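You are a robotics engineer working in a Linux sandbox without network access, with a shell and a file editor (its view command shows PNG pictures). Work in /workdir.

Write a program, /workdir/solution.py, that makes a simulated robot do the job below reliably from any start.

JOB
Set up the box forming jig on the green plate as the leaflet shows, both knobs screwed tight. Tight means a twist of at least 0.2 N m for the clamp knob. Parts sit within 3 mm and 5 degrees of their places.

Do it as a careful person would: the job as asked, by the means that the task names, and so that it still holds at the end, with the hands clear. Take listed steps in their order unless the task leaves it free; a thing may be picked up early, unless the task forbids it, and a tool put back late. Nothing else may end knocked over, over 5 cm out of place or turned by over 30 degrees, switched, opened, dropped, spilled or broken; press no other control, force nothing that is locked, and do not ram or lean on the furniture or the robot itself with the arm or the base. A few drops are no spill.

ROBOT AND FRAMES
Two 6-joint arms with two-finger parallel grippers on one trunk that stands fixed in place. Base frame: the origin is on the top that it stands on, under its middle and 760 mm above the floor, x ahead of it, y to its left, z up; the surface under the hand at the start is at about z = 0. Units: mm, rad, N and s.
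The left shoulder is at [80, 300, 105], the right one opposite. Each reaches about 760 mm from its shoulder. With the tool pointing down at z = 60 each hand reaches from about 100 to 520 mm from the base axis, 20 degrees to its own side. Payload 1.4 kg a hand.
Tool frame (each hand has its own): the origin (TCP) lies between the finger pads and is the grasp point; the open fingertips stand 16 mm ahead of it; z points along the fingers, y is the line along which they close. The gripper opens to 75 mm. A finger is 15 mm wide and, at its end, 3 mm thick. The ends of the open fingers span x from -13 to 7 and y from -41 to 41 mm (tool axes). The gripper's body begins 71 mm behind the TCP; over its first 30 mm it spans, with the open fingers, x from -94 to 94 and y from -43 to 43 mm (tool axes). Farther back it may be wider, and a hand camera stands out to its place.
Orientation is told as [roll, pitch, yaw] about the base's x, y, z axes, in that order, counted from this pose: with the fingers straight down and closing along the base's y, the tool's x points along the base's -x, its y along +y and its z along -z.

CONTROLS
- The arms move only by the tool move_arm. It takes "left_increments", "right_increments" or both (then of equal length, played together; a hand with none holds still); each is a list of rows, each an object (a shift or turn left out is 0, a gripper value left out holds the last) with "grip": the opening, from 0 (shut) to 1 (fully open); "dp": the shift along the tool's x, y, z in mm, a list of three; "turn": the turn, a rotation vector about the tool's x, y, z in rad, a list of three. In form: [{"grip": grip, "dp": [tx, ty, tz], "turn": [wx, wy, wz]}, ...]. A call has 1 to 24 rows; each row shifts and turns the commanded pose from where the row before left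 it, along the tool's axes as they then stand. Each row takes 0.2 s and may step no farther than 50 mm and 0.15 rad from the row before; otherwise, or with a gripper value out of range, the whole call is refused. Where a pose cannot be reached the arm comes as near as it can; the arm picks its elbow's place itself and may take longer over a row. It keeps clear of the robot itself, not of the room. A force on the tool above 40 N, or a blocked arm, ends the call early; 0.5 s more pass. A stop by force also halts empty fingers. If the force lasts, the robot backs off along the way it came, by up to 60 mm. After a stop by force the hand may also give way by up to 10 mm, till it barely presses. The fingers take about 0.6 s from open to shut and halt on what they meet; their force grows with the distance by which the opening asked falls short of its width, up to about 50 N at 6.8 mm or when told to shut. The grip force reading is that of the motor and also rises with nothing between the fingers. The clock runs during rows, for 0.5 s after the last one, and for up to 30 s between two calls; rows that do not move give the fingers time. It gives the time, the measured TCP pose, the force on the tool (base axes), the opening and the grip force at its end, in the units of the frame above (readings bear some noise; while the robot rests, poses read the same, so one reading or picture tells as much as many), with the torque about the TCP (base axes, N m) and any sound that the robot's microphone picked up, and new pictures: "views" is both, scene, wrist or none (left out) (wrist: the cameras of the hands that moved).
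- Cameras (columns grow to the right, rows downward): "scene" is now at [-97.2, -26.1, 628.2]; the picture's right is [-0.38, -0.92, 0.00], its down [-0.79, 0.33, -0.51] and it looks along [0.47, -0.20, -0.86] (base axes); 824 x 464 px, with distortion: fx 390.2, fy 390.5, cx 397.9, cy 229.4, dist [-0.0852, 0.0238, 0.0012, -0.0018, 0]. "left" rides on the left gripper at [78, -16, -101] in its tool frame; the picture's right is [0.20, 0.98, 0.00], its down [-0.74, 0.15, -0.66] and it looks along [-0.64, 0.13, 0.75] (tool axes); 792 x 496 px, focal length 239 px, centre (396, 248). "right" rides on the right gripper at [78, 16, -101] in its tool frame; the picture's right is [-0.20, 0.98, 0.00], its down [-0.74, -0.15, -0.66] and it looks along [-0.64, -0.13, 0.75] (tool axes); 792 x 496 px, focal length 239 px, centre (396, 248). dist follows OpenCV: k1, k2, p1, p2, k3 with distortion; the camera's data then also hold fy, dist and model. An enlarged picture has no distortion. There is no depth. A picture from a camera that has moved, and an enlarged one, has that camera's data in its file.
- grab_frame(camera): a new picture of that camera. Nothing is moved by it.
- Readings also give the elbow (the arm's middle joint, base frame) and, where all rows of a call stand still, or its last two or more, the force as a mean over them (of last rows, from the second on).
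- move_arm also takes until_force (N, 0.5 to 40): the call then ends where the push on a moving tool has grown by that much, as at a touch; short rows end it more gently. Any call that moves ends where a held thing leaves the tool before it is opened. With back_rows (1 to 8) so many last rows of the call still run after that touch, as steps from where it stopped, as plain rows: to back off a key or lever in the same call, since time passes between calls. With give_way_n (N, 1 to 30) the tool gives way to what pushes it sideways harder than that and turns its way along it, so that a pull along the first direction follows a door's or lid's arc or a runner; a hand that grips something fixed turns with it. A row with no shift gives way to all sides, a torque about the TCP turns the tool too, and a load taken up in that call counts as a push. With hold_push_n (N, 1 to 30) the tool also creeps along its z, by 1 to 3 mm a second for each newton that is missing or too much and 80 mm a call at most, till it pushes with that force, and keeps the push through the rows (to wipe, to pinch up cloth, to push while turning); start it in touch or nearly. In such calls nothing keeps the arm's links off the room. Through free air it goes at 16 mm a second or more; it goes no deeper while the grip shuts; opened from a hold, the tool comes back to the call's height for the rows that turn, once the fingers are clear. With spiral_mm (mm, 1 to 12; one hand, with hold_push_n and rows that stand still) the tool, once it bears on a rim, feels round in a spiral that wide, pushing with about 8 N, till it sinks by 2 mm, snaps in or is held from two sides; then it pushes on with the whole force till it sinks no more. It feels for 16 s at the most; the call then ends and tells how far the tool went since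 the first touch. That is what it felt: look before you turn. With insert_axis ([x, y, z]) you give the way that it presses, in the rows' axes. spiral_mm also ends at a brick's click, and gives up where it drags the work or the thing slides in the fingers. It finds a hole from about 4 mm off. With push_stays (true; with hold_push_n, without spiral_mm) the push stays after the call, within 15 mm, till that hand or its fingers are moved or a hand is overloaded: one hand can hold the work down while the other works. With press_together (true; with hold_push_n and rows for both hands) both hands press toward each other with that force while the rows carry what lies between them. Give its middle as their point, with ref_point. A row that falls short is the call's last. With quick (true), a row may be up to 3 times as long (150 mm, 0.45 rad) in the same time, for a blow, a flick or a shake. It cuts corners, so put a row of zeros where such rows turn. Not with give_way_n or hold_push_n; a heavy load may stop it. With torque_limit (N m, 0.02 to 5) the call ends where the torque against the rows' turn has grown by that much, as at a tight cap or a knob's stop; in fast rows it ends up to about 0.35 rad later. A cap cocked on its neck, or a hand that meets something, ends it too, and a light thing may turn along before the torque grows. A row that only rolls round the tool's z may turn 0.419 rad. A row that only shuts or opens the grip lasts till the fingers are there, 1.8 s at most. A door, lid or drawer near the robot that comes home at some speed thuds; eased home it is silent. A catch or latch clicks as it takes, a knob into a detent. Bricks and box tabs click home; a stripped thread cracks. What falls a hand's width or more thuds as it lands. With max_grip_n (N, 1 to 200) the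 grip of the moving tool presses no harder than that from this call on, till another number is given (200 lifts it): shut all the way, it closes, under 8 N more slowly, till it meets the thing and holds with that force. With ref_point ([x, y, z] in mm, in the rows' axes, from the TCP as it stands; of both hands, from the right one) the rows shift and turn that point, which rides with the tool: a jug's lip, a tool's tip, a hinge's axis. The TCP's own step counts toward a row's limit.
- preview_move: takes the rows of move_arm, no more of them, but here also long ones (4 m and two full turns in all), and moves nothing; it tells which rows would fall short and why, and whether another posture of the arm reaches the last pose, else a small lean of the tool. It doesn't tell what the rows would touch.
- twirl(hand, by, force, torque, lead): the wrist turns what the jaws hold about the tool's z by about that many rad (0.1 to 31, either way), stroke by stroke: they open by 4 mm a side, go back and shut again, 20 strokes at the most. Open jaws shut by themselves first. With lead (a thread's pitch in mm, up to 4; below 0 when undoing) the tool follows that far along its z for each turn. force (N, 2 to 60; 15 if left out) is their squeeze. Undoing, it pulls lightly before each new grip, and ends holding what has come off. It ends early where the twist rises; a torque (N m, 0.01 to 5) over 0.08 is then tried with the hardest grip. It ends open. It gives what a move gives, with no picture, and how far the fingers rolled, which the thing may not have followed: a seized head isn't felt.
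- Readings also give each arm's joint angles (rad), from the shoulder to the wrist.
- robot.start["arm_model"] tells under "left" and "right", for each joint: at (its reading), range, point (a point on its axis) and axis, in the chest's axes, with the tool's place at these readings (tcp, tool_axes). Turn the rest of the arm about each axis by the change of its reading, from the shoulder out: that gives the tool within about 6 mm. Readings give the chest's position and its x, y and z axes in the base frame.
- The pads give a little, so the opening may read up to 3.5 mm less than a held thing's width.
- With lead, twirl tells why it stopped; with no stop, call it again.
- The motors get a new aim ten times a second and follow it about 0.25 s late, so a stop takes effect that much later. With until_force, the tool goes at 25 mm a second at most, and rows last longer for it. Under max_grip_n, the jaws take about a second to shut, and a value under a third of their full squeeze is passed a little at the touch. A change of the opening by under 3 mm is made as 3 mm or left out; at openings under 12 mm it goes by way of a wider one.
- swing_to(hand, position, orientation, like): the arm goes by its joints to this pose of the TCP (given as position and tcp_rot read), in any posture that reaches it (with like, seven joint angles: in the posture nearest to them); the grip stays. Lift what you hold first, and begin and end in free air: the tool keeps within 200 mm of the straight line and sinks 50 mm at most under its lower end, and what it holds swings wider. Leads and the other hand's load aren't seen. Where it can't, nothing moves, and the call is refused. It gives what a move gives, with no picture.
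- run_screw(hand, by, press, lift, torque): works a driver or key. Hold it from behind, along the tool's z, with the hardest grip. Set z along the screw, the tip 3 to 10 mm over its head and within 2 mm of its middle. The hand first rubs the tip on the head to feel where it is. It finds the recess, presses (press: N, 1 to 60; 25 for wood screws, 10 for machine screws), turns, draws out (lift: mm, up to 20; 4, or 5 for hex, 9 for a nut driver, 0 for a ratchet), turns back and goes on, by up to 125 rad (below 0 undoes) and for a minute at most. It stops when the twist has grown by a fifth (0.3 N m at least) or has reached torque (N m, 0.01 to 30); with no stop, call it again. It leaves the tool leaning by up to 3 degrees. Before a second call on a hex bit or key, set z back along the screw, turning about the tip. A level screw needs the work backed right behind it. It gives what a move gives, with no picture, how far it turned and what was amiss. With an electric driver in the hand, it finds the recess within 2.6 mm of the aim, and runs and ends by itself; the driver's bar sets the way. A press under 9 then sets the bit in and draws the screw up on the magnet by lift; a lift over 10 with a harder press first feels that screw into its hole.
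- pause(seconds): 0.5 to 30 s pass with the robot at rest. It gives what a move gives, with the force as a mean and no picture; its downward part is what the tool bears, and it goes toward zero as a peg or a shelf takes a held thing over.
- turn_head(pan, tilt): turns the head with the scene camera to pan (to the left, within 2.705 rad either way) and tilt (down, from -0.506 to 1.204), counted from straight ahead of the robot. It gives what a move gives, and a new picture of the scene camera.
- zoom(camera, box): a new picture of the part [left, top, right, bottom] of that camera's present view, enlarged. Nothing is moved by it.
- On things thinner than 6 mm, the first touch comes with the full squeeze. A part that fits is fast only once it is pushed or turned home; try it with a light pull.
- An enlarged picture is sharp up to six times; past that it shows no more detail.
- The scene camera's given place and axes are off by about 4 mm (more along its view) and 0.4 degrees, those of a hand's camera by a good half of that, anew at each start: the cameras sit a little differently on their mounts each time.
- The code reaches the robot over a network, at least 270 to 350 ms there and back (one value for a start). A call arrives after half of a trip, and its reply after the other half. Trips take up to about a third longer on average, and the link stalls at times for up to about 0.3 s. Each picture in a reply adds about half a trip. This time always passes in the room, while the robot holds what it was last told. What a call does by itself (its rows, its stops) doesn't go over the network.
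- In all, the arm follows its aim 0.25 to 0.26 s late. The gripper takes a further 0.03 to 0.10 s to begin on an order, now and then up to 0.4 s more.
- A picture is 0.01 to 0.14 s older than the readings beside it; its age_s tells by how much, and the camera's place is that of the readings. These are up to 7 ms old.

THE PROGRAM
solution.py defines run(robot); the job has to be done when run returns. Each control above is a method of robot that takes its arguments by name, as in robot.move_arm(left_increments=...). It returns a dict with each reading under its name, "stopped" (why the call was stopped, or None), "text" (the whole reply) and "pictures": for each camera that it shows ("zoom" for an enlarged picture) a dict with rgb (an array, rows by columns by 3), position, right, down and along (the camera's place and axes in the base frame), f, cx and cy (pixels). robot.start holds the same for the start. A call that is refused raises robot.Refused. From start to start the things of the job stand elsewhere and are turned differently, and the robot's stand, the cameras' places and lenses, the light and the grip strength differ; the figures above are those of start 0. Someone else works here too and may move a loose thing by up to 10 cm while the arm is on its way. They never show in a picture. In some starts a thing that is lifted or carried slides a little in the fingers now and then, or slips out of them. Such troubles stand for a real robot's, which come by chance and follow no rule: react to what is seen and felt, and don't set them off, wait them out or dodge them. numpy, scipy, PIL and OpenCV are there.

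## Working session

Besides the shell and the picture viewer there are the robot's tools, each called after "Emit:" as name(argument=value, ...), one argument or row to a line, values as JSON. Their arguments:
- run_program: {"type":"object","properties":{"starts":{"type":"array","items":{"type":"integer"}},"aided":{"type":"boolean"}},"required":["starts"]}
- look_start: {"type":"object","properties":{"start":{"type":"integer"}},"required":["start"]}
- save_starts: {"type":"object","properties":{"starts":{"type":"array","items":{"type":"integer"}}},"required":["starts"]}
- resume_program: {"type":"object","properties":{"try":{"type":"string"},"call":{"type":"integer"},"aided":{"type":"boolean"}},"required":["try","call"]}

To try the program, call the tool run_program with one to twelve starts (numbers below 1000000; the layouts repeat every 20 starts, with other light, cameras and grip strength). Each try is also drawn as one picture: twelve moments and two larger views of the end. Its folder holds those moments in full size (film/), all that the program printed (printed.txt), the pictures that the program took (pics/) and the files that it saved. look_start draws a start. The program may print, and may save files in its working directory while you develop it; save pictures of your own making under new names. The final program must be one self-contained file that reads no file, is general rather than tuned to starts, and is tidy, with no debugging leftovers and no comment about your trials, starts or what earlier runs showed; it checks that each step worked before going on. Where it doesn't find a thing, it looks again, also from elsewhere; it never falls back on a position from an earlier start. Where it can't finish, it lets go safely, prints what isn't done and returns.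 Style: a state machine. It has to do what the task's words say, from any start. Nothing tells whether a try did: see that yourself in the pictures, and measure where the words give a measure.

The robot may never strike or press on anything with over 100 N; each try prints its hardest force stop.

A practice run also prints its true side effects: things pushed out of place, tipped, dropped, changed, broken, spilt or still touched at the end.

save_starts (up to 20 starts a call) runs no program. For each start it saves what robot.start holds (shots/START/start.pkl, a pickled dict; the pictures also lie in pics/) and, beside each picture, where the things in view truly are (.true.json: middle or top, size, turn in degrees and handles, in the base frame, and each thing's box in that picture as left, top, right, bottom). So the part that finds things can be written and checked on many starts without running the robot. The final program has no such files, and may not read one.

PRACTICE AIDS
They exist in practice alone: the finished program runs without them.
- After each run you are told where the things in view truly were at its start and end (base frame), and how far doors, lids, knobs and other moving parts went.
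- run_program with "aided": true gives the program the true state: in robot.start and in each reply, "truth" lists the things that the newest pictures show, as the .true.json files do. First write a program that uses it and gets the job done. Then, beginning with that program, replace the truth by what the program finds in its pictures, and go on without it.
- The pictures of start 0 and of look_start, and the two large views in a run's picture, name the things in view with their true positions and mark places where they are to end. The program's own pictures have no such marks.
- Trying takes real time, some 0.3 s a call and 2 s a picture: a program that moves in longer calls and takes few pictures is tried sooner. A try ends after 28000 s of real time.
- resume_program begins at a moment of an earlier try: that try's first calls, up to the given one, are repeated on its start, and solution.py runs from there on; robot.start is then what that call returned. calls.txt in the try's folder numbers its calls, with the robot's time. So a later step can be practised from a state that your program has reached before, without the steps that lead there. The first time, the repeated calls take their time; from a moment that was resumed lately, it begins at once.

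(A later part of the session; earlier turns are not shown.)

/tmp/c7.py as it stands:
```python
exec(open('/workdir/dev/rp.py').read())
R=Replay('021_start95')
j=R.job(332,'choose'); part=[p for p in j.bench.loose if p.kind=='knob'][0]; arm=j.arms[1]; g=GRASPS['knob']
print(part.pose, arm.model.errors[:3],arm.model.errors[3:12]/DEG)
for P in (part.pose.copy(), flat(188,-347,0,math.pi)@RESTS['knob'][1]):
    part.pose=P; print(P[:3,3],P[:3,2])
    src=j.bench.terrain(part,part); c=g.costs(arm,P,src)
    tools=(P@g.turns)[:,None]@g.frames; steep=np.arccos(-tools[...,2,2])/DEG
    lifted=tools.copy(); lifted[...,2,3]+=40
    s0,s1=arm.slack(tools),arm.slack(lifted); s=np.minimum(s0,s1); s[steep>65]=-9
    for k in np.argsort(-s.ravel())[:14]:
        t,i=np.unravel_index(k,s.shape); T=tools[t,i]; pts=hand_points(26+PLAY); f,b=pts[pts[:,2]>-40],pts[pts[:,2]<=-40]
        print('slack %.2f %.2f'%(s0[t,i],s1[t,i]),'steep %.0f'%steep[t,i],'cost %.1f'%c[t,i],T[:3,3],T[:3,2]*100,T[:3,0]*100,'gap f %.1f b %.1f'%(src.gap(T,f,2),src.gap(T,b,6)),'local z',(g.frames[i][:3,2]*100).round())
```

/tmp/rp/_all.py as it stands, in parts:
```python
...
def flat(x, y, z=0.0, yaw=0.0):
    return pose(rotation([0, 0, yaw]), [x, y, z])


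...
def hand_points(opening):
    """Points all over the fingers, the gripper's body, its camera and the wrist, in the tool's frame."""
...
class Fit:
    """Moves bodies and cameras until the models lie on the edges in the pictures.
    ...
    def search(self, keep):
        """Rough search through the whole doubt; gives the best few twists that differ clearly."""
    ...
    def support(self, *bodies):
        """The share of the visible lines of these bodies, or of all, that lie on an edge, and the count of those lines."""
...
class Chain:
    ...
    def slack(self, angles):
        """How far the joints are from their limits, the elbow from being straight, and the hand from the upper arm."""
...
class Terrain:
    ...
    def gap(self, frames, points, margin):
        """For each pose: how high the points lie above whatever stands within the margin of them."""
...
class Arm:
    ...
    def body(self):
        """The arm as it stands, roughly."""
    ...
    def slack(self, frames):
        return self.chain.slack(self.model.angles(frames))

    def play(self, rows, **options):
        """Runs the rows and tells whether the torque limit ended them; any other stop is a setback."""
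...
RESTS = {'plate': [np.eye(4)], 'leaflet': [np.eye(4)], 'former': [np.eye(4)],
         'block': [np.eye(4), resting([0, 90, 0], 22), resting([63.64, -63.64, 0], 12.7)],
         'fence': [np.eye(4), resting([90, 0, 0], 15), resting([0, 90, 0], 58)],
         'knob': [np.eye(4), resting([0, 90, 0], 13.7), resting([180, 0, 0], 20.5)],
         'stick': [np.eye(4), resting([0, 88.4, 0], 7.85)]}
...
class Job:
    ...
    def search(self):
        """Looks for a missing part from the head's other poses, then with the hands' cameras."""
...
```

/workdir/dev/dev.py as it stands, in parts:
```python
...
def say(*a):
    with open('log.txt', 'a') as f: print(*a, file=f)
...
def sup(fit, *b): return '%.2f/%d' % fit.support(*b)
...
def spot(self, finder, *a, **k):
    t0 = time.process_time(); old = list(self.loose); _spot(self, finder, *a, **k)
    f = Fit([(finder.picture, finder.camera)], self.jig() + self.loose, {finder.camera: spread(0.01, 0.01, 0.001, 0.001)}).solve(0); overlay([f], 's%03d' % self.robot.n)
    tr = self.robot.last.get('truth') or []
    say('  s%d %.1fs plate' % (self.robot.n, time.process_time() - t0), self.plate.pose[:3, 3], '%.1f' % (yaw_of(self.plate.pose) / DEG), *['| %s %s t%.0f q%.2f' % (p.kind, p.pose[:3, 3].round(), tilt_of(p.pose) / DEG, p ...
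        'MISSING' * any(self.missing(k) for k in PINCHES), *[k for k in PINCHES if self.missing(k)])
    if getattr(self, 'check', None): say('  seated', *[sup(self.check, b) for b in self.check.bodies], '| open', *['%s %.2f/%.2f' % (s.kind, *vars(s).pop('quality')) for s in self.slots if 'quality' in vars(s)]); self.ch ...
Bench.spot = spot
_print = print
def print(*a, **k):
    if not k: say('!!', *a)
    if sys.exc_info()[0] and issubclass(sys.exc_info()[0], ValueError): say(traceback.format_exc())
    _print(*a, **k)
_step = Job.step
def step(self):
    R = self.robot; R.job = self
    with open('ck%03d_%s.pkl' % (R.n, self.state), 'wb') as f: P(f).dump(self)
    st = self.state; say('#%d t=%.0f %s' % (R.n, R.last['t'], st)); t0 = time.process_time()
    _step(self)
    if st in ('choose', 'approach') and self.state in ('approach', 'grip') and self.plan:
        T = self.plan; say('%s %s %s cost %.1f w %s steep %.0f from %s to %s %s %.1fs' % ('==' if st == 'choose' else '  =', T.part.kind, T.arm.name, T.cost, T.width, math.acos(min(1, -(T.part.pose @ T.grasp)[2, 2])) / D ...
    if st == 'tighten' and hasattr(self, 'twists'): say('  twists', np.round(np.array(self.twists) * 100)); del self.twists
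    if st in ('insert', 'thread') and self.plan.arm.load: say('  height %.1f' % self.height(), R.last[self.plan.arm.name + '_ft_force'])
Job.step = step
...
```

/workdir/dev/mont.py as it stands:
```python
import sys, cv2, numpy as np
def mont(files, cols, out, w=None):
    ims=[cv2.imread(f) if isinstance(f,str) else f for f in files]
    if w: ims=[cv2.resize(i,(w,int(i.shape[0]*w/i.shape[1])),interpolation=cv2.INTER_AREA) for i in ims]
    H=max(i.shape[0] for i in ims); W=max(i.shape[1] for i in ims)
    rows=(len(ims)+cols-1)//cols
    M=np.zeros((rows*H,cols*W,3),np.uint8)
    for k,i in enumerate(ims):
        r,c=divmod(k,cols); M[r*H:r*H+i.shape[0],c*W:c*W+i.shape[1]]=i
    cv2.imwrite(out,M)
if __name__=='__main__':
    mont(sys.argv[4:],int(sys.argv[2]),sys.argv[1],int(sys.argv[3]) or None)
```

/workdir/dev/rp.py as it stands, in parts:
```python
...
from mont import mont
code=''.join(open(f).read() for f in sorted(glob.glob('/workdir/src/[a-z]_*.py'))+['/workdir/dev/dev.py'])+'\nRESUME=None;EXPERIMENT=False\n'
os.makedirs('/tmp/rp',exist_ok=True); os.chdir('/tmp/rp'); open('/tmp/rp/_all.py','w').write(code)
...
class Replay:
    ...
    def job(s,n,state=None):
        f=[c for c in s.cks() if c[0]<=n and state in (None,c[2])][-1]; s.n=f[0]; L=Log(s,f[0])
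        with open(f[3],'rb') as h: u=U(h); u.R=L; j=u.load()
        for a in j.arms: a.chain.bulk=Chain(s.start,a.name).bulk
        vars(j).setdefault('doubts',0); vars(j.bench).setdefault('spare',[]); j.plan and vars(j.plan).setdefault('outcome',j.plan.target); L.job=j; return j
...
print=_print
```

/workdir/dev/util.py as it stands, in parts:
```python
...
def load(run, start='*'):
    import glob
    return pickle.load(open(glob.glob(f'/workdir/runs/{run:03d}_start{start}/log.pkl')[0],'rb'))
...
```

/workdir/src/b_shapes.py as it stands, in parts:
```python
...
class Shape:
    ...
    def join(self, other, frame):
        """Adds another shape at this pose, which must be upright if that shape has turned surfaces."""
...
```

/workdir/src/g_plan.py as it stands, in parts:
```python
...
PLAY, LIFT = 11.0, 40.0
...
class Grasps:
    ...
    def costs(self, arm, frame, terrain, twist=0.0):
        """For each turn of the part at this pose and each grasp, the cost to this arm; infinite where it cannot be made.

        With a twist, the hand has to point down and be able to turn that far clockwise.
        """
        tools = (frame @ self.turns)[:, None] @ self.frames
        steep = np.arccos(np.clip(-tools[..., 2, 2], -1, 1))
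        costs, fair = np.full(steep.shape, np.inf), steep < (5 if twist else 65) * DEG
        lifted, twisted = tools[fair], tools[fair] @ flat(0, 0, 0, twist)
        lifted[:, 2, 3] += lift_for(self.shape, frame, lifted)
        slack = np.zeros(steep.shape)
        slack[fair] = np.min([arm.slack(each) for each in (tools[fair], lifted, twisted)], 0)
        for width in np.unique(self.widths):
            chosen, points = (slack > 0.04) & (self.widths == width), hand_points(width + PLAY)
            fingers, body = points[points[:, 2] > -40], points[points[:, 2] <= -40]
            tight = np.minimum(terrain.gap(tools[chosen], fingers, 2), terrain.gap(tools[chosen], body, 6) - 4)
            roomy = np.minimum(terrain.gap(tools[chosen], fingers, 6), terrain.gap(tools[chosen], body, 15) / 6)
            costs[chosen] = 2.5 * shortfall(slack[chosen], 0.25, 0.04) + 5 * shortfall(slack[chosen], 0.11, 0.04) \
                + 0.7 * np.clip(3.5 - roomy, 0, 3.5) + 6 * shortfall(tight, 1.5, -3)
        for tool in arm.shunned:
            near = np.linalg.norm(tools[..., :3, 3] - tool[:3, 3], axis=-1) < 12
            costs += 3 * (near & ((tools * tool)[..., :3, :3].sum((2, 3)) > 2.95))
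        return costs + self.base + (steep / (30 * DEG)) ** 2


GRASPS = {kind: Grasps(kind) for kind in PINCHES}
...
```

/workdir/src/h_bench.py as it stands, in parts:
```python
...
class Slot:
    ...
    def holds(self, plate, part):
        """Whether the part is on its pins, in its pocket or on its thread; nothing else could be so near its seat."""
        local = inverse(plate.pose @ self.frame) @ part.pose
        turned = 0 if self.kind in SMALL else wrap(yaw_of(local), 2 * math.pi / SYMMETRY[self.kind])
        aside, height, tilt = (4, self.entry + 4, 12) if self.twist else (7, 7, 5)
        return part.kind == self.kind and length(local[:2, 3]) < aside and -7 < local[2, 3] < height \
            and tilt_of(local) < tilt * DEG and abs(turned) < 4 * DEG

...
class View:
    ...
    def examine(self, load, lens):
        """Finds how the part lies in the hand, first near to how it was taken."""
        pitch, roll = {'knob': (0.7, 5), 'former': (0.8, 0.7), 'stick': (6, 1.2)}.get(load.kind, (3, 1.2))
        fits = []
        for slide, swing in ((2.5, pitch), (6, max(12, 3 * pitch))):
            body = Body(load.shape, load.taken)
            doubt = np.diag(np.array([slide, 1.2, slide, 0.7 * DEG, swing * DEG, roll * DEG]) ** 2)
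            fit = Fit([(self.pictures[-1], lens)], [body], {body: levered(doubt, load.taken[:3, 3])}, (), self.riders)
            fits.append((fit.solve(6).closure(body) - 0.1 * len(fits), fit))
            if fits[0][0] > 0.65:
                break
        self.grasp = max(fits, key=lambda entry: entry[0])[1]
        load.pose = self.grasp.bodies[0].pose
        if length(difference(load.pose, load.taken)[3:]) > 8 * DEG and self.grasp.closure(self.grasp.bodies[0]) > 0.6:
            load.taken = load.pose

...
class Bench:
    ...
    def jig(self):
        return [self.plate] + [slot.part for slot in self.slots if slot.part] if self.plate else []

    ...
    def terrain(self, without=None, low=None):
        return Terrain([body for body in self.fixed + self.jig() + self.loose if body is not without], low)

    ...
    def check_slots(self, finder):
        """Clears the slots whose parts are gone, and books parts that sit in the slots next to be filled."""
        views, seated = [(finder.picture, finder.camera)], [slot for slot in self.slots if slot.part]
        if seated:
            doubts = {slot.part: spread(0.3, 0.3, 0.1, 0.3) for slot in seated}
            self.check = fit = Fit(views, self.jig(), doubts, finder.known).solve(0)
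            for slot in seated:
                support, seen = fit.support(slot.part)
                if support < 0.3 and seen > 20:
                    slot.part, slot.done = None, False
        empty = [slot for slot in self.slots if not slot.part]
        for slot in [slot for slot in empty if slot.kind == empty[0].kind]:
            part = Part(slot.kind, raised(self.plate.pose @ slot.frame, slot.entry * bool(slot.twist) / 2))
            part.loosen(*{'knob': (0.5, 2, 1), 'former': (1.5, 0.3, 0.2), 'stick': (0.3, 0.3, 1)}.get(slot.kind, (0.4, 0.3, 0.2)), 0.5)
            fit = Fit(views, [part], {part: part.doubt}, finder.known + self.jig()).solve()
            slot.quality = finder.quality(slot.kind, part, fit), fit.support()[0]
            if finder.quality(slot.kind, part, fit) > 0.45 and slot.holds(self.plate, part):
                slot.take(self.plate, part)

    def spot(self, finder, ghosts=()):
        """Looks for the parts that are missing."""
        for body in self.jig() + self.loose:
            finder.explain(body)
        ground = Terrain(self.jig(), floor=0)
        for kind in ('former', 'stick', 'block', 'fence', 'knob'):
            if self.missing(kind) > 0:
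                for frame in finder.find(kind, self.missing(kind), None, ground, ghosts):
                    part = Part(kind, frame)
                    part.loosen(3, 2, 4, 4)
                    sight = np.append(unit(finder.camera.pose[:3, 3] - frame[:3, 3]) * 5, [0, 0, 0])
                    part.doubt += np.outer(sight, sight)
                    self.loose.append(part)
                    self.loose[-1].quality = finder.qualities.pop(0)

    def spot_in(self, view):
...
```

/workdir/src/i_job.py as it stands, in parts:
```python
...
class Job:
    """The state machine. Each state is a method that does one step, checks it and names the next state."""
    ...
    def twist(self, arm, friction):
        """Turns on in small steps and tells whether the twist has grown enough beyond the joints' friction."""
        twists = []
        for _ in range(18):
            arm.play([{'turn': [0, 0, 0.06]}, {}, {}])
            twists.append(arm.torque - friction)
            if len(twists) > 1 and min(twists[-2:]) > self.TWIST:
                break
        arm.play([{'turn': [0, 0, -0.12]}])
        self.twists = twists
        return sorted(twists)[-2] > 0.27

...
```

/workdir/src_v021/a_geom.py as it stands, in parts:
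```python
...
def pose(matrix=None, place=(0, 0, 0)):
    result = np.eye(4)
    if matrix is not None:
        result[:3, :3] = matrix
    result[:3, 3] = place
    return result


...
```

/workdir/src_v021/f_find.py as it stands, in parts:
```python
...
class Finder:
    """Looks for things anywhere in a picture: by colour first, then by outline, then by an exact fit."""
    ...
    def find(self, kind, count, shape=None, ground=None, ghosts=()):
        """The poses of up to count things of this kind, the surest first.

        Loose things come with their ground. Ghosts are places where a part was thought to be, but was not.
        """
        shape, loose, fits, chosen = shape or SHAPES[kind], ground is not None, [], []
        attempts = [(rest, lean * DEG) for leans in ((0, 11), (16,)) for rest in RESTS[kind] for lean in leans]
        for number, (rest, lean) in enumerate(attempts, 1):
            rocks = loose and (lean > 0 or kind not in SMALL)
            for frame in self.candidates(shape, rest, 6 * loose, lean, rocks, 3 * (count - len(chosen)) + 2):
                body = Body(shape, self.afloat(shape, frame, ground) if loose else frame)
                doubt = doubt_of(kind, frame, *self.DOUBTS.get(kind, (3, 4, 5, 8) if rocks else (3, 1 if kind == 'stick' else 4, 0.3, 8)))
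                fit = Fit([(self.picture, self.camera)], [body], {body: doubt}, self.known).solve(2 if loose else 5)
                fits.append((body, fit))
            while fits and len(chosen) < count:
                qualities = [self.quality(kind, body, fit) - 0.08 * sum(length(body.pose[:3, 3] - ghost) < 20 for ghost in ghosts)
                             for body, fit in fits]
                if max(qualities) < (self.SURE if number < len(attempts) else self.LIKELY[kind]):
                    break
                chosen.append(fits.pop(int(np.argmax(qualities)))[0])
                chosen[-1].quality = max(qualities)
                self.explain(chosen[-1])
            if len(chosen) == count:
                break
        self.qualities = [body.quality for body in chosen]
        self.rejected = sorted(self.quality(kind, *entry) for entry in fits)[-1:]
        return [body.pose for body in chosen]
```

```bash
cd /workdir; sed -i 's/s\[steep>65\]=-9/s[steep>65]=-9; s[:,g.widths!=20]=-9; s[1:]=-9/; s/\[:14\]/[:9]/; s/hand_points(26+PLAY)/hand_points(20+PLAY)/' /tmp/c7.py; python /tmp/c7.py | tail -20
```

```text
[ 180.8 -344.2   18.4] [-1.  -0.1  0. ]
slack 0.24 0.24 steep 24 cost inf [ 171.1 -349.3   28.5] [ -2.5  40.5 -91.4] [-5.7 91.2 40.6] gap f 4.5 b -54.0 local z [ 87. -50.   0.]
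slack 0.25 0.23 steep 24 cost inf [ 171.2 -350.9   32.1] [ -2.5  40.5 -91.4] [-5.7 91.2 40.6] gap f 8.2 b -50.3 local z [ 87. -50.   0.]
slack 0.36 0.18 steep 39 cost inf [ 171.2 -351.7   27. ] [ -3.9  62.7 -77.8] [-4.9 77.6 62.8] gap f 3.6 b -85.5 local z [ 71. -71.   0.]
slack 0.34 0.17 steep 39 cost inf [ 171.4 -354.3   30.1] [ -3.9  62.7 -77.8] [-4.9 77.6 62.8] gap f 6.8 b -82.4 local z [ 71. -71.   0.]
slack 0.12 0.17 steep 9 cost inf [ 170.9 -347.2   33.2] [ -1.   15.5 -98.8] [-6.2 98.6 15.5] gap f 9.9 b -20.7 local z [ 97. -26.   0.]
slack 0.11 0.16 steep 9 cost inf [ 170.9 -346.5   29.3] [ -1.   15.5 -98.8] [-6.2 98.6 15.5] gap f 5.9 b -24.7 local z [ 97. -26.   0.]
slack 0.27 0.11 steep 54 cost inf [ 171.3 -353.7   24.9] [ -5.   80.7 -58.9] [-3.7 58.8 80.8] gap f 2.4 b -117.2 local z [ 50. -87.   0.]
slack 0.25 0.09 steep 54 cost inf [ 171.5 -356.9   27.2] [ -5.   80.7 -58.9] [-3.7 58.8 80.8] gap f 4.6 b -114.8 local z [ 50. -87.   0.]
slack -0.00 0.09 steep 6 cost inf [ 170.7 -343.3   33.3] [  0.7 -10.6 -99.4] [ -6.2  99.2 -10.6] gap f 10.2 b 70.9 local z [100.   0.   0.]
[ 188.  -347.    13.7] [-1.  0.  0.]
slack 0.33 0.25 steep 30 cost inf [ 178.  -352.5   23.2] [  0.   50.  -86.6] [ 0.  86.6 50. ] gap f 4.2 b -71.3 local z [ 87. -50.   0.]
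slack 0.34 0.24 steep 30 cost inf [ 178.  -354.5   26.7] [  0.   50.  -86.6] [ 0.  86.6 50. ] gap f 7.6 b -66.0 local z [ 87. -50.   0.]
slack 0.21 0.24 steep 15 cost inf [ 178.  -350.9   28.2] [ -0.   25.9 -96.6] [ 0.  96.6 25.9] gap f 9.2 b -37.0 local z [ 97. -26.   0.]
slack 0.21 0.22 steep 15 cost inf [ 178.  -349.8   24.3] [ -0.   25.9 -96.6] [ 0.  96.6 25.9] gap f 5.4 b -40.8 local z [ 97. -26.   0.]
slack 0.36 0.18 steep 45 cost inf [ 178.  -354.8   21.5] [  0.   70.7 -70.7] [ 0.  70.7 70.7] gap f 3.5 b -101.3 local z [ 71. -71.   0.]
slack 0.34 0.17 steep 45 cost inf [ 178.  -357.6   24.3] [  0.   70.7 -70.7] [ 0.  70.7 70.7] gap f 6.3 b -96.1 local z [ 71. -71.   0.]
slack 0.25 0.10 steep 60 cost inf [ 178.  -356.5   19.2] [  0.   86.6 -50. ] [ 0.  50.  86.6] gap f -8.8 b -134.3 local z [ 50. -87.   0.]
slack 0.09 0.15 steep 0 cost inf [ 178.  -347.    24.7] [  -0.    0. -100.] [  0. 100.   0.] gap f 7.0 b -8.3 local z [100.   0.   0.]
slack 0.09 0.16 steep 0 cost inf [ 178.  -347.    28.7] [  -0.    0. -100.] [  0. 100.   0.] gap f 11.0 b -4.3 local z [100.   0.   0.]
```

```bash
cd /workdir; sed -i 's/6 \* shortfall(tight, 1.5, -3)/8 * shortfall(tight, 1.5, -4.5)/' src/g_plan.py; cat > /tmp/c8.py <<'E'
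exec(open('/workdir/dev/rp.py').read())
R=Replay('021_start95')
j=R.job(332,'choose'); part=[p for p in j.bench.loose if p.kind=='knob'][0]; arm=j.arms[1]; arm.shunned=[]; g=GRASPS['knob']
rng=np.random.default_rng(0)
for i in range(12):
    P=flat(186+rng.normal(0,3),-349+rng.normal(0,4),max(0,rng.normal(1,3)),math.pi+rng.normal(0,.1))@RESTS['knob'][1]@flat(0,0,0,rng.uniform(0,1))
    part.pose=P; src=j.bench.terrain(part,part); c=g.costs(arm,P,src); tools=(P@g.turns)[:,None]@g.frames
    t,i=np.unravel_index(c.argmin(),c.shape); T=tools[t,i]; pts=hand_points(g.widths[i]+PLAY); f,b=pts[pts[:,2]>-40],pts[pts[:,2]<=-40]
    print(P[:3,3],'n',np.isfinite(c).sum(),'cost %.1f w%d base %.1f slack %.2f'%(c[t,i],g.widths[i],g.base[i],arm.slack(T)),(T[:3,2]*100).round(),(T[:3,0]*100).round(),'gap f %.1f b %.1f'%(src.gap(T,f,2),src.gap(T,b,6)))
E
python /tmp/c8.py
```

```text
[ 186.4 -349.5   16.6] n 26 cost 13.9 w20 base 2.0 slack 0.09 [   0.   -3. -100.] [ -1. 100.  -3.] gap f 10.5 b 1.2
[ 187.1 -343.8   17.5] n 4 cost 15.4 w26 base 1.5 slack 0.07 [-23.  37. -90.] [-97.  -3.  24.] gap f -2.6 b 23.1
[ 184.1 -348.8   13.7] n 4 cost 14.1 w26 base 1.5 slack 0.07 [-25.  31. -92.] [-97.  -6.  25.] gap f -1.7 b 22.5
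[ 183.8 -351.2   13.8] n 4 cost 10.7 w26 base 1.0 slack 0.13 [-27.  33. -90.] [-96. -13.  24.] gap f -2.4 b 19.9
[ 185.6 -343.5   13.7] n 2 cost 12.3 w26 base 1.0 slack 0.14 [-27.  39. -88.] [-96. -14.  24.] gap f -3.5 b 15.7
[ 186.3 -352.    13.7] n 52 cost 10.7 w20 base 1.0 slack 0.04 [ -1. -13. -99.] [  5.  99. -13.] gap f 6.1 b 63.4
[ 183.  -349.8   14.2] n 6 cost 12.4 w26 base 1.5 slack 0.06 [-27.  23. -93.] [-96. -12.  25.] gap f -0.4 b 26.4
[ 187.1 -351.6   14.3] n 52 cost 7.1 w20 base 1.0 slack 0.09 [   1.  -10. -100.] [ -8.  99. -10.] gap f 6.2 b 64.2
[ 182.2 -342.9   18.7] n 2 cost 11.7 w26 base 1.0 slack 0.12 [-29.  35. -89.] [-96. -17.  24.] gap f -2.9 b 23.1
[ 185.1 -343.2   20.6] n 64 cost 5.1 w20 base 1.0 slack 0.08 [   1.   -5. -100.] [-18.  98.  -5.] gap f 7.3 b 68.2
[ 187.1 -353.8   14.7] n 52 cost 5.6 w20 base 1.0 slack 0.10 [   0.   -7. -100.] [ -7. 100.  -7.] gap f 6.3 b 64.2
[ 187.2 -347.3   16.8] n 4 cost 14.0 w26 base 1.5 slack 0.12 [-21.  47. -86.] [-97.  -0.  23.] gap f -4.1 b 16.3
```

```bash
cd /workdir; for r in 021_start76 021_start78 021_start61 021_start97 020_start72; do echo $r; awk '/^== former/{s=1} /^== stick/{s=0} s&&/  v/' runs/$r/log.txt | tail -5 | sed -E 's/C \[[^]]*\]//; s/ +/ /g' | cut -c1-200; done; ls runs/021_start76 | grep -v "^ck\|^v[0-9]\|^s[0-9]"; ls runs/021_start76/film | tail -5; python - <<'E'
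import re,glob,numpy as np
for d in sorted(glob.glob('/workdir/runs/02[01]_*')):
    L=open(d+'/log.txt').read(); L=L[L.rfind('== former'):]; m=re.search(r'seat \[(.*?)\]',L); print(d[-7:],np.array(m.group(1).split(),float)[[0,1,5]],end='; ')
E
```

```text
021_start76
 v479 0.4s plate 0.78/6 held 0.80/97 slip [ 0.8 0.2 -0.9 -0.9 0.2 -0.1] off [-0.8 0.4 32.7 -0.2 0.2 0.3] 
 v483 0.4s plate 0.81/8 held 0.82/97 slip [ 0.7 0.1 -0.8 -0.8 0.2 -0.1] off [ 0.8 -0.2 5. -0.1 0.1 -0. ] 
 v487 0.5s plate 0.84/8 held 0.81/98 slip [ 0.7 0. -0.8 -0.8 0.2 -0.1] off [-0. -0.7 5.9 0.1 -0.1 -0.2] 
 v494 0.4s plate 0.84/8 held 0.82/98 slip [ 0.7 0. -0.8 -0.7 0.2 -0. ] off [-0.4 -0.2 5.5 -0. -0.1 -0.1] 
 v498 0.4s plate 0.60/38 focus 0.80/116 at [ 292.7 -152.8 6.6] tilt 0.8 seat [ 0.3 0.7 -1.4 0.3 -0.8 0.2] 
021_start78
 v463 0.4s plate 0.52/4 held 0.73/110 slip [-0.6 0.5 -0.1 -0.2 0.1 0. ] off [ 0.4 -0.5 34.2 0.1 0.2 -0.4] 
 v467 0.4s plate 0.59/2 held 0.78/107 slip [ 1. 0.3 -0.7 -0.2 0.1 0.2] off [-1.1 -1.2 4.4 -0.1 0.1 0. ] 
 v469 0.4s plate 0.11/10 held 0.77/110 slip [-0.4 0.5 -0.2 -0.2 0.3 0.1] off [-0.3 0.7 5.4 -0.2 -0. 0.1] 
 v471 0.4s plate 0.12/10 held 0.78/110 slip [-0.4 0.5 -0.2 -0.2 0.2 0.1] off [-0.2 0.6 5.4 0. -0. 0.2] 
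 v475 0.5s plate 0.63/9 focus 0.83/110 at [ 291.8 -154.6 6.9] tilt 0.5 seat [ 1.1 -1.3 -1.1 0.3 -0.4 0.1] 
021_start61
 v434 0.4s plate 0.78/6 held 0.80/105 slip [ 1.9 -0.3 -0.4 -0.1 -0.1 -0.1] off [ 1.9 -1.1 44.9 -0.1 0. -0.3] 
 v438 0.4s plate 0.74/8 held 0.80/105 slip [ 2. -0.3 -0.4 -0.1 -0.1 -0.1] off [ 0.1 0.5 33.8 0.1 0. 0.1] 
 v442 0.5s plate 0.79/9 held 0.82/105 slip [ 1.9 -0.3 -0.4 0. -0.1 0. ] off [-0.3 1.1 5.5 -0. 0.1 0.2] LOW knob:0.38/78
 v447 0.5s plate 0.78/9 held 0.81/105 slip [ 1.9 -0.4 -0.3 0. -0.1 0. ] off [-0.5 -0.2 5.8 -0. 0.1 0.1] 
 v451 0.5s plate 0.49/53 focus 0.81/125 at [291. -53.2 6.7] tilt 0.6 seat [ 0.7 1.1 -1.3 0.1 -0.6 -0.2] 
021_start97
 v462 0.5s plate 0.62/38 focus 0.80/119 at [ 361.5 -333.1 8.9] tilt 1.0 
 v468 0.4s plate 0.78/6 held 0.81/105 slip [-0.1 0.3 0.2 -0.8 0.2 -0.2] off [ 1.9 -0.2 47.3 0.1 0.2 0.2] 
 v473 0.4s plate 0.79/7 held 0.80/105 slip [-0.1 0.3 0.1 -0.7 0.2 -0.1] off [-0.1 0.6 33. -0.1 -0.1 -0.2] 
 v477 0.4s plate 0.76/9 held 0.82/105 slip [-0.2 0.2 0.2 -0.7 0.2 -0.2] off [-0.2 -0.4 4.2 -0.1 0.2 -0.3] 
 v481 0.5s plate 0.80/11 focus 0.82/125 at [288.9 -48.8 6.6] tilt 0.6 seat [ 0.5 0.3 -1.4 0.4 -0.5 -0.1] 
020_start72
 v588 0.5s plate 0.85/6 held 0.79/106 slip [ 0.1 1.7 -0.5 -0.7 0.3 0. ] off [-0.3 0.5 34.3 0.1 0.1 0.2] 
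 v592 0.4s plate 0.72/9 held 0.81/106 slip [ 0.1 1.7 -0.5 -0.8 0.2 -0.1] off [ 1.2 -0.2 6. 0. -0.2 -0.4] 
 v597 0.5s plate 0.75/8 held 0.82/107 slip [ 0. 1.7 -0.6 -0.6 0.2 -0. ] off [-0.4 -0.5 6.3 0. -0.2 -0. ] 
 v604 0.4s plate 0.76/8 held 0.82/107 slip [ 0. 1.7 -0.6 -0.6 0.2 -0. ] off [-0.2 -0.1 5.7 -0.1 -0. -0.3] 
 v608 0.5s plate 0.80/11 focus 0.82/125 at [ 279.8 -154.4 6.7] tilt 0.5 seat [ 0.4 0.5 -1.3 0. -0.5 -0.1] 
calls.txt
film
film.png
log.txt
pics
printed.txt
replies.pkl
solution.py
07_470s.png
08_650s.png
09_769s.png
10_901s.png
11_986s.png
start44 [-0.5 -1.1 -0.1]; start65 [-0.3 -0.9 -0. ]; start66 [ 0.5 -0.2 -0. ]; start69 [ 1.2  0.2 -0.1]; start72 [ 0.4  0.5 -0.1]; start74 [-0.1  0.4  0.1]; start75 [-0.2  0.2  0.1]; start77 [0.1 0.1 0.1]; start61 [ 0.7  1.1 -0.2]; start68 [0.3 0.1 0.1]; start76 [0.3 0.7 0.2]; start78 [ 1.1 -1.3  0.1]; start79 [0.1 0.2 0.1]; start92 [ 1.2  0.1 -0.3]; start95 [ 0.4  0.1 -0.2]; start97 [ 0.5  0.3 -0.1]; 
```

```bash
cd /workdir; python - <<'E'
def sub(f,a,b):
    s=open(f).read(); assert s.count(a)==1,(f,a,s.count(a)); open(f,'w').write(s.replace(a,b))
sub('src/f_find.py',"                chosen[-1].quality = max(qualities)\n","")
sub('src/f_find.py',"""        self.qualities = [body.quality for body in chosen]
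        self.rejected = sorted(self.quality(kind, *entry) for entry in fits)[-1:]
""","")
sub('src/h_bench.py',"                    self.loose[-1].quality = finder.qualities.pop(0)\n","")
sub('src/h_bench.py',"            slot.quality = finder.quality(slot.kind, part, fit), fit.support()[0]\n","")
sub('src/h_bench.py',"self.check = fit = Fit(","fit = Fit(")
sub('src/i_job.py',"        self.twists = twists\n","")
sub('src/h_bench.py',"""        aside, height, tilt = (4, self.entry + 4, 12) if self.twist else (7, 7, 5)
""","""        aside, height, tilt = {'knob': (4, self.entry + 4, 12), 'former': (2.6, 7, 5)}.get(self.kind, (7, 7, 5))
""")
# dev wrapper: keep the logging without the attributes
sub('dev/dev.py',"p.quality) for p in self.loose","getattr(finder, 'Q', {}).get(p.pose[:3, 3].round().tobytes(), 0)) for p in self.loose")
sub('dev/dev.py',"    if getattr(self, 'check', None): say('  seated', *[sup(self.check, b) for b in self.check.bodies], '| open', *['%s %.2f/%.2f' % (s.kind, *vars(s).pop('quality')) for s in self.slots if 'quality' in vars(s)]); self.check = None\n",
"    say('  seated', *[sup(f, b) for b in self.jig()])\n")
sub('dev/dev.py',"Bench.spot = spot\n","""Bench.spot = spot
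_quality = Finder.quality
def quality(self, kind, body, fit):
    q = _quality(self, kind, body, fit); vars(self).setdefault('Q', {}).setdefault(body.pose[:3, 3].round().tobytes(), q); return q
Finder.quality = quality
_twist = Job.twist
def twist(self, arm, friction):
    T = []; play = arm.play
    def spy(*a, **k):
        r = play(*a, **k); T.append(arm.torque - friction); return r
    arm.play = spy
    try: return _twist(self, arm, friction)
    finally: del arm.play; say('  twists', np.round(np.array(T[:-1]) * 100), 'friction %.2f' % friction)
Job.twist = twist
""")
sub('dev/dev.py',"    if st == 'tighten' and hasattr(self, 'twists'): say('  twists', np.round(np.array(self.twists) * 100)); del self.twists\n","")
E
cat src/a_geom.py; sed -n 236,266p src/b_shapes.py; cat src/*.py | awk 'length>120' | wc -l;  cat src/*.py | awk 'length>125' | wc -l; python -m pyflakes --version; python - <<'E'
import ast,re,glob
s=''.join(open(f).read() for f in sorted(glob.glob('/workdir/src/*.py')))
t=ast.parse(s)
for n in ast.walk(t):
    if isinstance(n,(ast.FunctionDef,ast.ClassDef)) and len(re.findall(r'\b%s\b'%n.name,s))<2: print('unused',n.name)
for a in set(re.findall(r'self\.(\w+)',s)):
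    if len(re.findall(r'\.%s\b'%a,s))<2 and not re.search(r'def %s\b'%a,s) and not a.isupper(): print('attr once',a)
for a in set(re.findall(r'\b[A-Z][A-Z_]{2,}\b',s)):
    if len(re.findall(r'\b%s\b'%a,s))<2: print('const once',a)
E
```

```text
"""Sets up the box forming jig: corner blocks, side fences, clamp knobs, former block, creasing stick.

Every part is found by fitting its model to the pictures. The hand cameras tell where a hand truly is
and how it holds a part. A state machine takes the parts in the leaflet's order and checks each step.
Units are mm, rad, N and s; a pose is a 4 x 4 matrix.
"""
import functools
import itertools
import math

import cv2
import numpy as np
from scipy.linalg import block_diag, eigh
from scipy.ndimage import gaussian_filter1d
from scipy.spatial import ConvexHull
from scipy.spatial.transform import Rotation

DEG = math.pi / 180
DOWN = np.diag([-1.0, 1.0, -1.0])
UP = np.array([0.0, 0.0, 1.0])
HANDS = ('left', 'right')


# ---------------------------------------------------------------- poses

def rotation(vector):
    return cv2.Rodrigues(np.asarray(vector, float))[0]


def rotation_vector(matrix):
    return Rotation.from_matrix(matrix).as_rotvec()


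def upright(matrix):
    """The rotation nearest to a matrix of rounded numbers."""
    left, _, right = np.linalg.svd(np.asarray(matrix, float))
    return left @ right


def pose(matrix=None, place=(0, 0, 0)):
    result = np.eye(4)
    if matrix is not None:
        result[:3, :3] = matrix
    result[:3, 3] = place
    return result


def flat(x, y, z=0.0, yaw=0.0):
    return pose(rotation([0, 0, yaw]), [x, y, z])


def hand_down(x, y, z, yaw=0.0):
    return flat(x, y, z, yaw) @ pose(DOWN)


def inverse(frame):
    return pose(frame[:3, :3].T, -frame[:3, :3].T @ frame[:3, 3])


def carry(frame, points):
    return np.asarray(points, float) @ frame[:3, :3].T + frame[:3, 3]


def nudged(frame, twist):
    """The pose shifted by twist[:3] and turned about its own origin by twist[3:], in the outer axes."""
    return pose(rotation(twist[3:]) @ frame[:3, :3], frame[:3, 3] + twist[:3])


def raised(frame, height):
    return pose(frame[:3, :3], frame[:3, 3] + UP * height)


def swivelled(frame, angle):
    return nudged(frame, np.array([0, 0, 0, 0, 0, angle]))


def difference(frame, origin):
    """The twist that nudges origin to frame."""
    return np.concatenate([frame[:3, 3] - origin[:3, 3], rotation_vector(frame[:3, :3] @ origin[:3, :3].T)])


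def between(start, end, share):
    return nudged(start, difference(end, start) * share)


def yaw_of(frame):
    return math.atan2(frame[1, 0], frame[0, 0])


def tilt_of(frame):
    return math.acos(np.clip(frame[2, 2], -1, 1))


def wrap(angle, period=2 * math.pi):
    return (angle + period / 2) % period - period / 2


def length(vector):
    return float(np.linalg.norm(vector))


def unit(vectors):
    vectors = np.asarray(vectors, float)
    return vectors / np.maximum(np.linalg.norm(vectors, axis=-1, keepdims=True), 1e-9)


def spread(xy, z, tilt, yaw):
    """Covariance of a twist from deviations in mm and degrees."""
    return np.diag(np.array([xy, xy, z, tilt * DEG, tilt * DEG, yaw * DEG]) ** 2)


def levered(doubt, lever):
    """The covariance of the same twist, told for a point at the end of this lever."""
    mapping = np.eye(6)
    mapping[:3, 3:] = np.cross(lever, np.eye(3))
    return mapping @ doubt @ mapping.T


    return shape


def leaflet_shape():
    """A sheet with eight panels that leans back, away from its lower edge."""
    sheet, shape, leaning = Shape(), Shape(), pose(rotation([0, -60 * DEG, 0])) @ flat(151, 0)
    sheet.prism(rectangle(151, 210.6), -1, 0, (1, 0, 0), pitch=8)
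    for x in (118.5, -12.5, -144):
        sheet.line((x, -201.5, 0), (x, 201.5, 0), (UP, UP), 0.5, pitch=12)
    for y in np.linspace(-201.5, 201.5, 5):
        sheet.line((-144, y, 0), (118.5, y, 0), (UP, UP), 0.5, pitch=12)
    sheet.paint('paper', lattice([-132, -30, -2, 85], [-186, -135, -85, -34, 16, 67, 117, 168, 205], [0]), UP)
    sheet.paint('green', lattice([34, 44], [130, 140, 150, 160, 170], [0]), UP)
    shape.join(sheet, leaning)
    shape.solid([*carry(leaning, lattice([-151, 151], [-213, 213], [-0.5])), *lattice([190], [-213, 213], [0])])
    return shape


SHAPES = {'plate': plate_shape(), 'block': block_shape(), 'fence': fence_shape(), 'knob': knob_shape(),
          'former': former_shape(), 'stick': stick_shape(), 'leaflet': leaflet_shape()}


def stand_shape(feet):
    """The head's pole and the feet of the arms."""
    shape = Shape()
    shape.post(0, 0, 55, (0, 25))
    shape.solid([*circle(30, 0, 12), *circle(30, 300, 12) - [100, 0, 0]])
    for x, y, _ in feet:
        shape.box((x - 38, x + 38), (y - 102, y + 102), (0, 12))
        shape.post(x, y, 46, (0, 130))
    return shape
27
7
const once MORPH_ELLIPSE
const once TCP
const once BORDER_REPLICATE
const once BORDER_TRANSPARENT
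python3.13: No module named pyflakes
```

```bash
cd /workdir; python - <<'E'
import json,glob,collections
seen=collections.defaultdict(list)
for s in range(20):
    got={}
    for f in sorted(glob.glob('shots/%d/pics/*.true.json'%s)):
        t=json.load(open(f))
        for x in (t if isinstance(t,list) else t.get('things',t)):
            if 'centre' in x: got[x['name'],tuple(x['centre'])]=x
    for (n,c),x in got.items():
        top=x.get('foot_top_z',[0,c[2]])[1]
        if not any(k in n for k in ('jig','corner block','fence','former','stick','knob','flap','tab','wall')): seen[n].append((s,int(c[0]),int(c[1]),int(top)))
for n,v in seen.items(): print(n,v[:8])
E
```

```text
box blank [(2, 442, 318, 17), (7, 442, 318, 17), (8, 427, 319, 16), (8, 394, 332, 15), (8, 442, 268, 17), (10, 442, 318, 17), (11, 442, 318, 17), (12, 442, 318, 17)]
```

```bash
cd /workdir; grep -n '.\{121,\}' src/*.py
```

```text
src/b_shapes.py:81:        columns = [points, np.broadcast_to(normals, points.shape), np.full((len(points), 1), list(COLOURS).index(colour))]
src/b_shapes.py:175:                               (lattice([-18, -4], [4], [5, 25]), [0, -1, 0]), (lattice([-22], [13], [5, 25]), [-1, 0, 0])):
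src/c_fit.py:309:        """The share of the visible lines of these bodies, or of all, that lie on an edge, and the count of those lines."""
src/e_motion.py:89:            stopped = self.note(self.robot.move_arm(**{self.name + '_increments': rows[i:i + 24]}, **options))['stopped']
src/e_motion.py:101:        if any(np.isnan(leg).any() or self.chain.slack(leg[-1]) < min(-0.01, self.chain.slack(leg[0]) - 0.01) for leg in legs):
src/e_motion.py:107:            effort = np.maximum(np.linalg.norm(twists[:, :3], axis=1) / step, np.linalg.norm(twists[:, 3:], axis=1) / 0.13)
src/f_find.py:59:        return np.clip(cells[..., 1], 0, self.colours.shape[1] - 1), np.clip(cells[..., 0], 0, self.colours.shape[2] - 1)
src/f_find.py:147:            moves[..., :3, 3] = centres + jitter[..., :3] * [1, 1, 0] - (moves[..., :3, :3] @ centres[..., None])[..., 0]
src/f_find.py:176:                doubt = doubt_of(kind, frame, *self.DOUBTS.get(kind, (3, 4, 5, 8) if rocks else (3, 1 if kind == 'stick' else 4, 0.3, 8)))
src/f_find.py:180:                qualities = [self.quality(kind, body, fit) - 0.08 * sum(length(body.pose[:3, 3] - ghost) < 20 for ghost in ghosts)
src/g_plan.py:51:        """For each turn of the part at this pose and each grasp, the cost to this arm; infinite where it cannot be made.
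src/g_plan.py:100:    """The first carrying on the cheapest way to a slot. Places are pairs of a pose and its slot, or None for a stage."""
src/g_plan.py:110:    tipping = table[:, :, grasps.neighbours] + np.where(np.array(squat)[:, None, None, None], [0, 3, 3], [0, np.inf, np.inf])
src/g_plan.py:123:    return Transfer(totals[place, hand, i], part, arms[hand], grasp, grasps.widths[i], raised(target, lowest[0] - lowest[1]),
src/g_plan.py:137:                options.append((steps + 5 * min(least.max(), 0.4) - 2 * arm.parked, arm, yaws[least.argmax()], steps * 5 * DEG))
src/h_bench.py:13:        """A small part's tilt is hard to see: where it is slight, the part is taken to lie level. Tells whether it does."""
src/h_bench.py:62:        shift = {'knob': UP * max(local[2, 3], 0), 'former': np.clip(local[:3, 3], -2, 2) * [1, 1, 0]}.get(self.kind, 0 * UP)
src/h_bench.py:69:    return [*(Slot('block', flat(*xy, PLATE_TOP, i * math.pi / 2), PIN_TOP - PLATE_TOP) for i, xy in enumerate(corners)),
src/h_bench.py:122:        return self.shows(part) and self.fit.closure(part) > (0.42 if part.trusted else 0.47 if part.kind == 'knob' else 0.55)
src/h_bench.py:179:        return sum(slot.kind == kind and not slot.part for slot in self.slots) - sum(part.kind == kind for part in self.loose)
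src/h_bench.py:204:        Fit(views, [jig], {finder.camera: spread(4, 6, 0.4, 0.4), jig: spread(10, 0.05, 0.01, 2)}, finder.known).solve(0)
src/h_bench.py:234:            part.loosen(*{'knob': (0.5, 2, 1), 'former': (1.5, 0.3, 0.2), 'stick': (0.3, 0.3, 1)}.get(slot.kind, (0.4, 0.3, 0.2)), 0.5)
src/h_bench.py:268:        """Fits what a hand's camera shows. The view's mapping leads from the bench's poses to where that arm finds them."""
src/i_job.py:23:            self.state = 'recover' if self.setbacks < self.SETBACKS else 'finish' if self.setbacks == self.SETBACKS else None
src/i_job.py:84:        places = [(bench.plate.pose @ slot.frame, slot) for slot in bench.slots if slot.kind == part.kind and not slot.part]
src/i_job.py:164:            if self.plan.arm is arm and self.plan.width == width and length(gap[:2]) < 15 and length(gap[3:]) < 25 * DEG:
src/i_job.py:210:        """Rises from a place that the part did not enter, to aim again, from the second time on a little to one side."""
```

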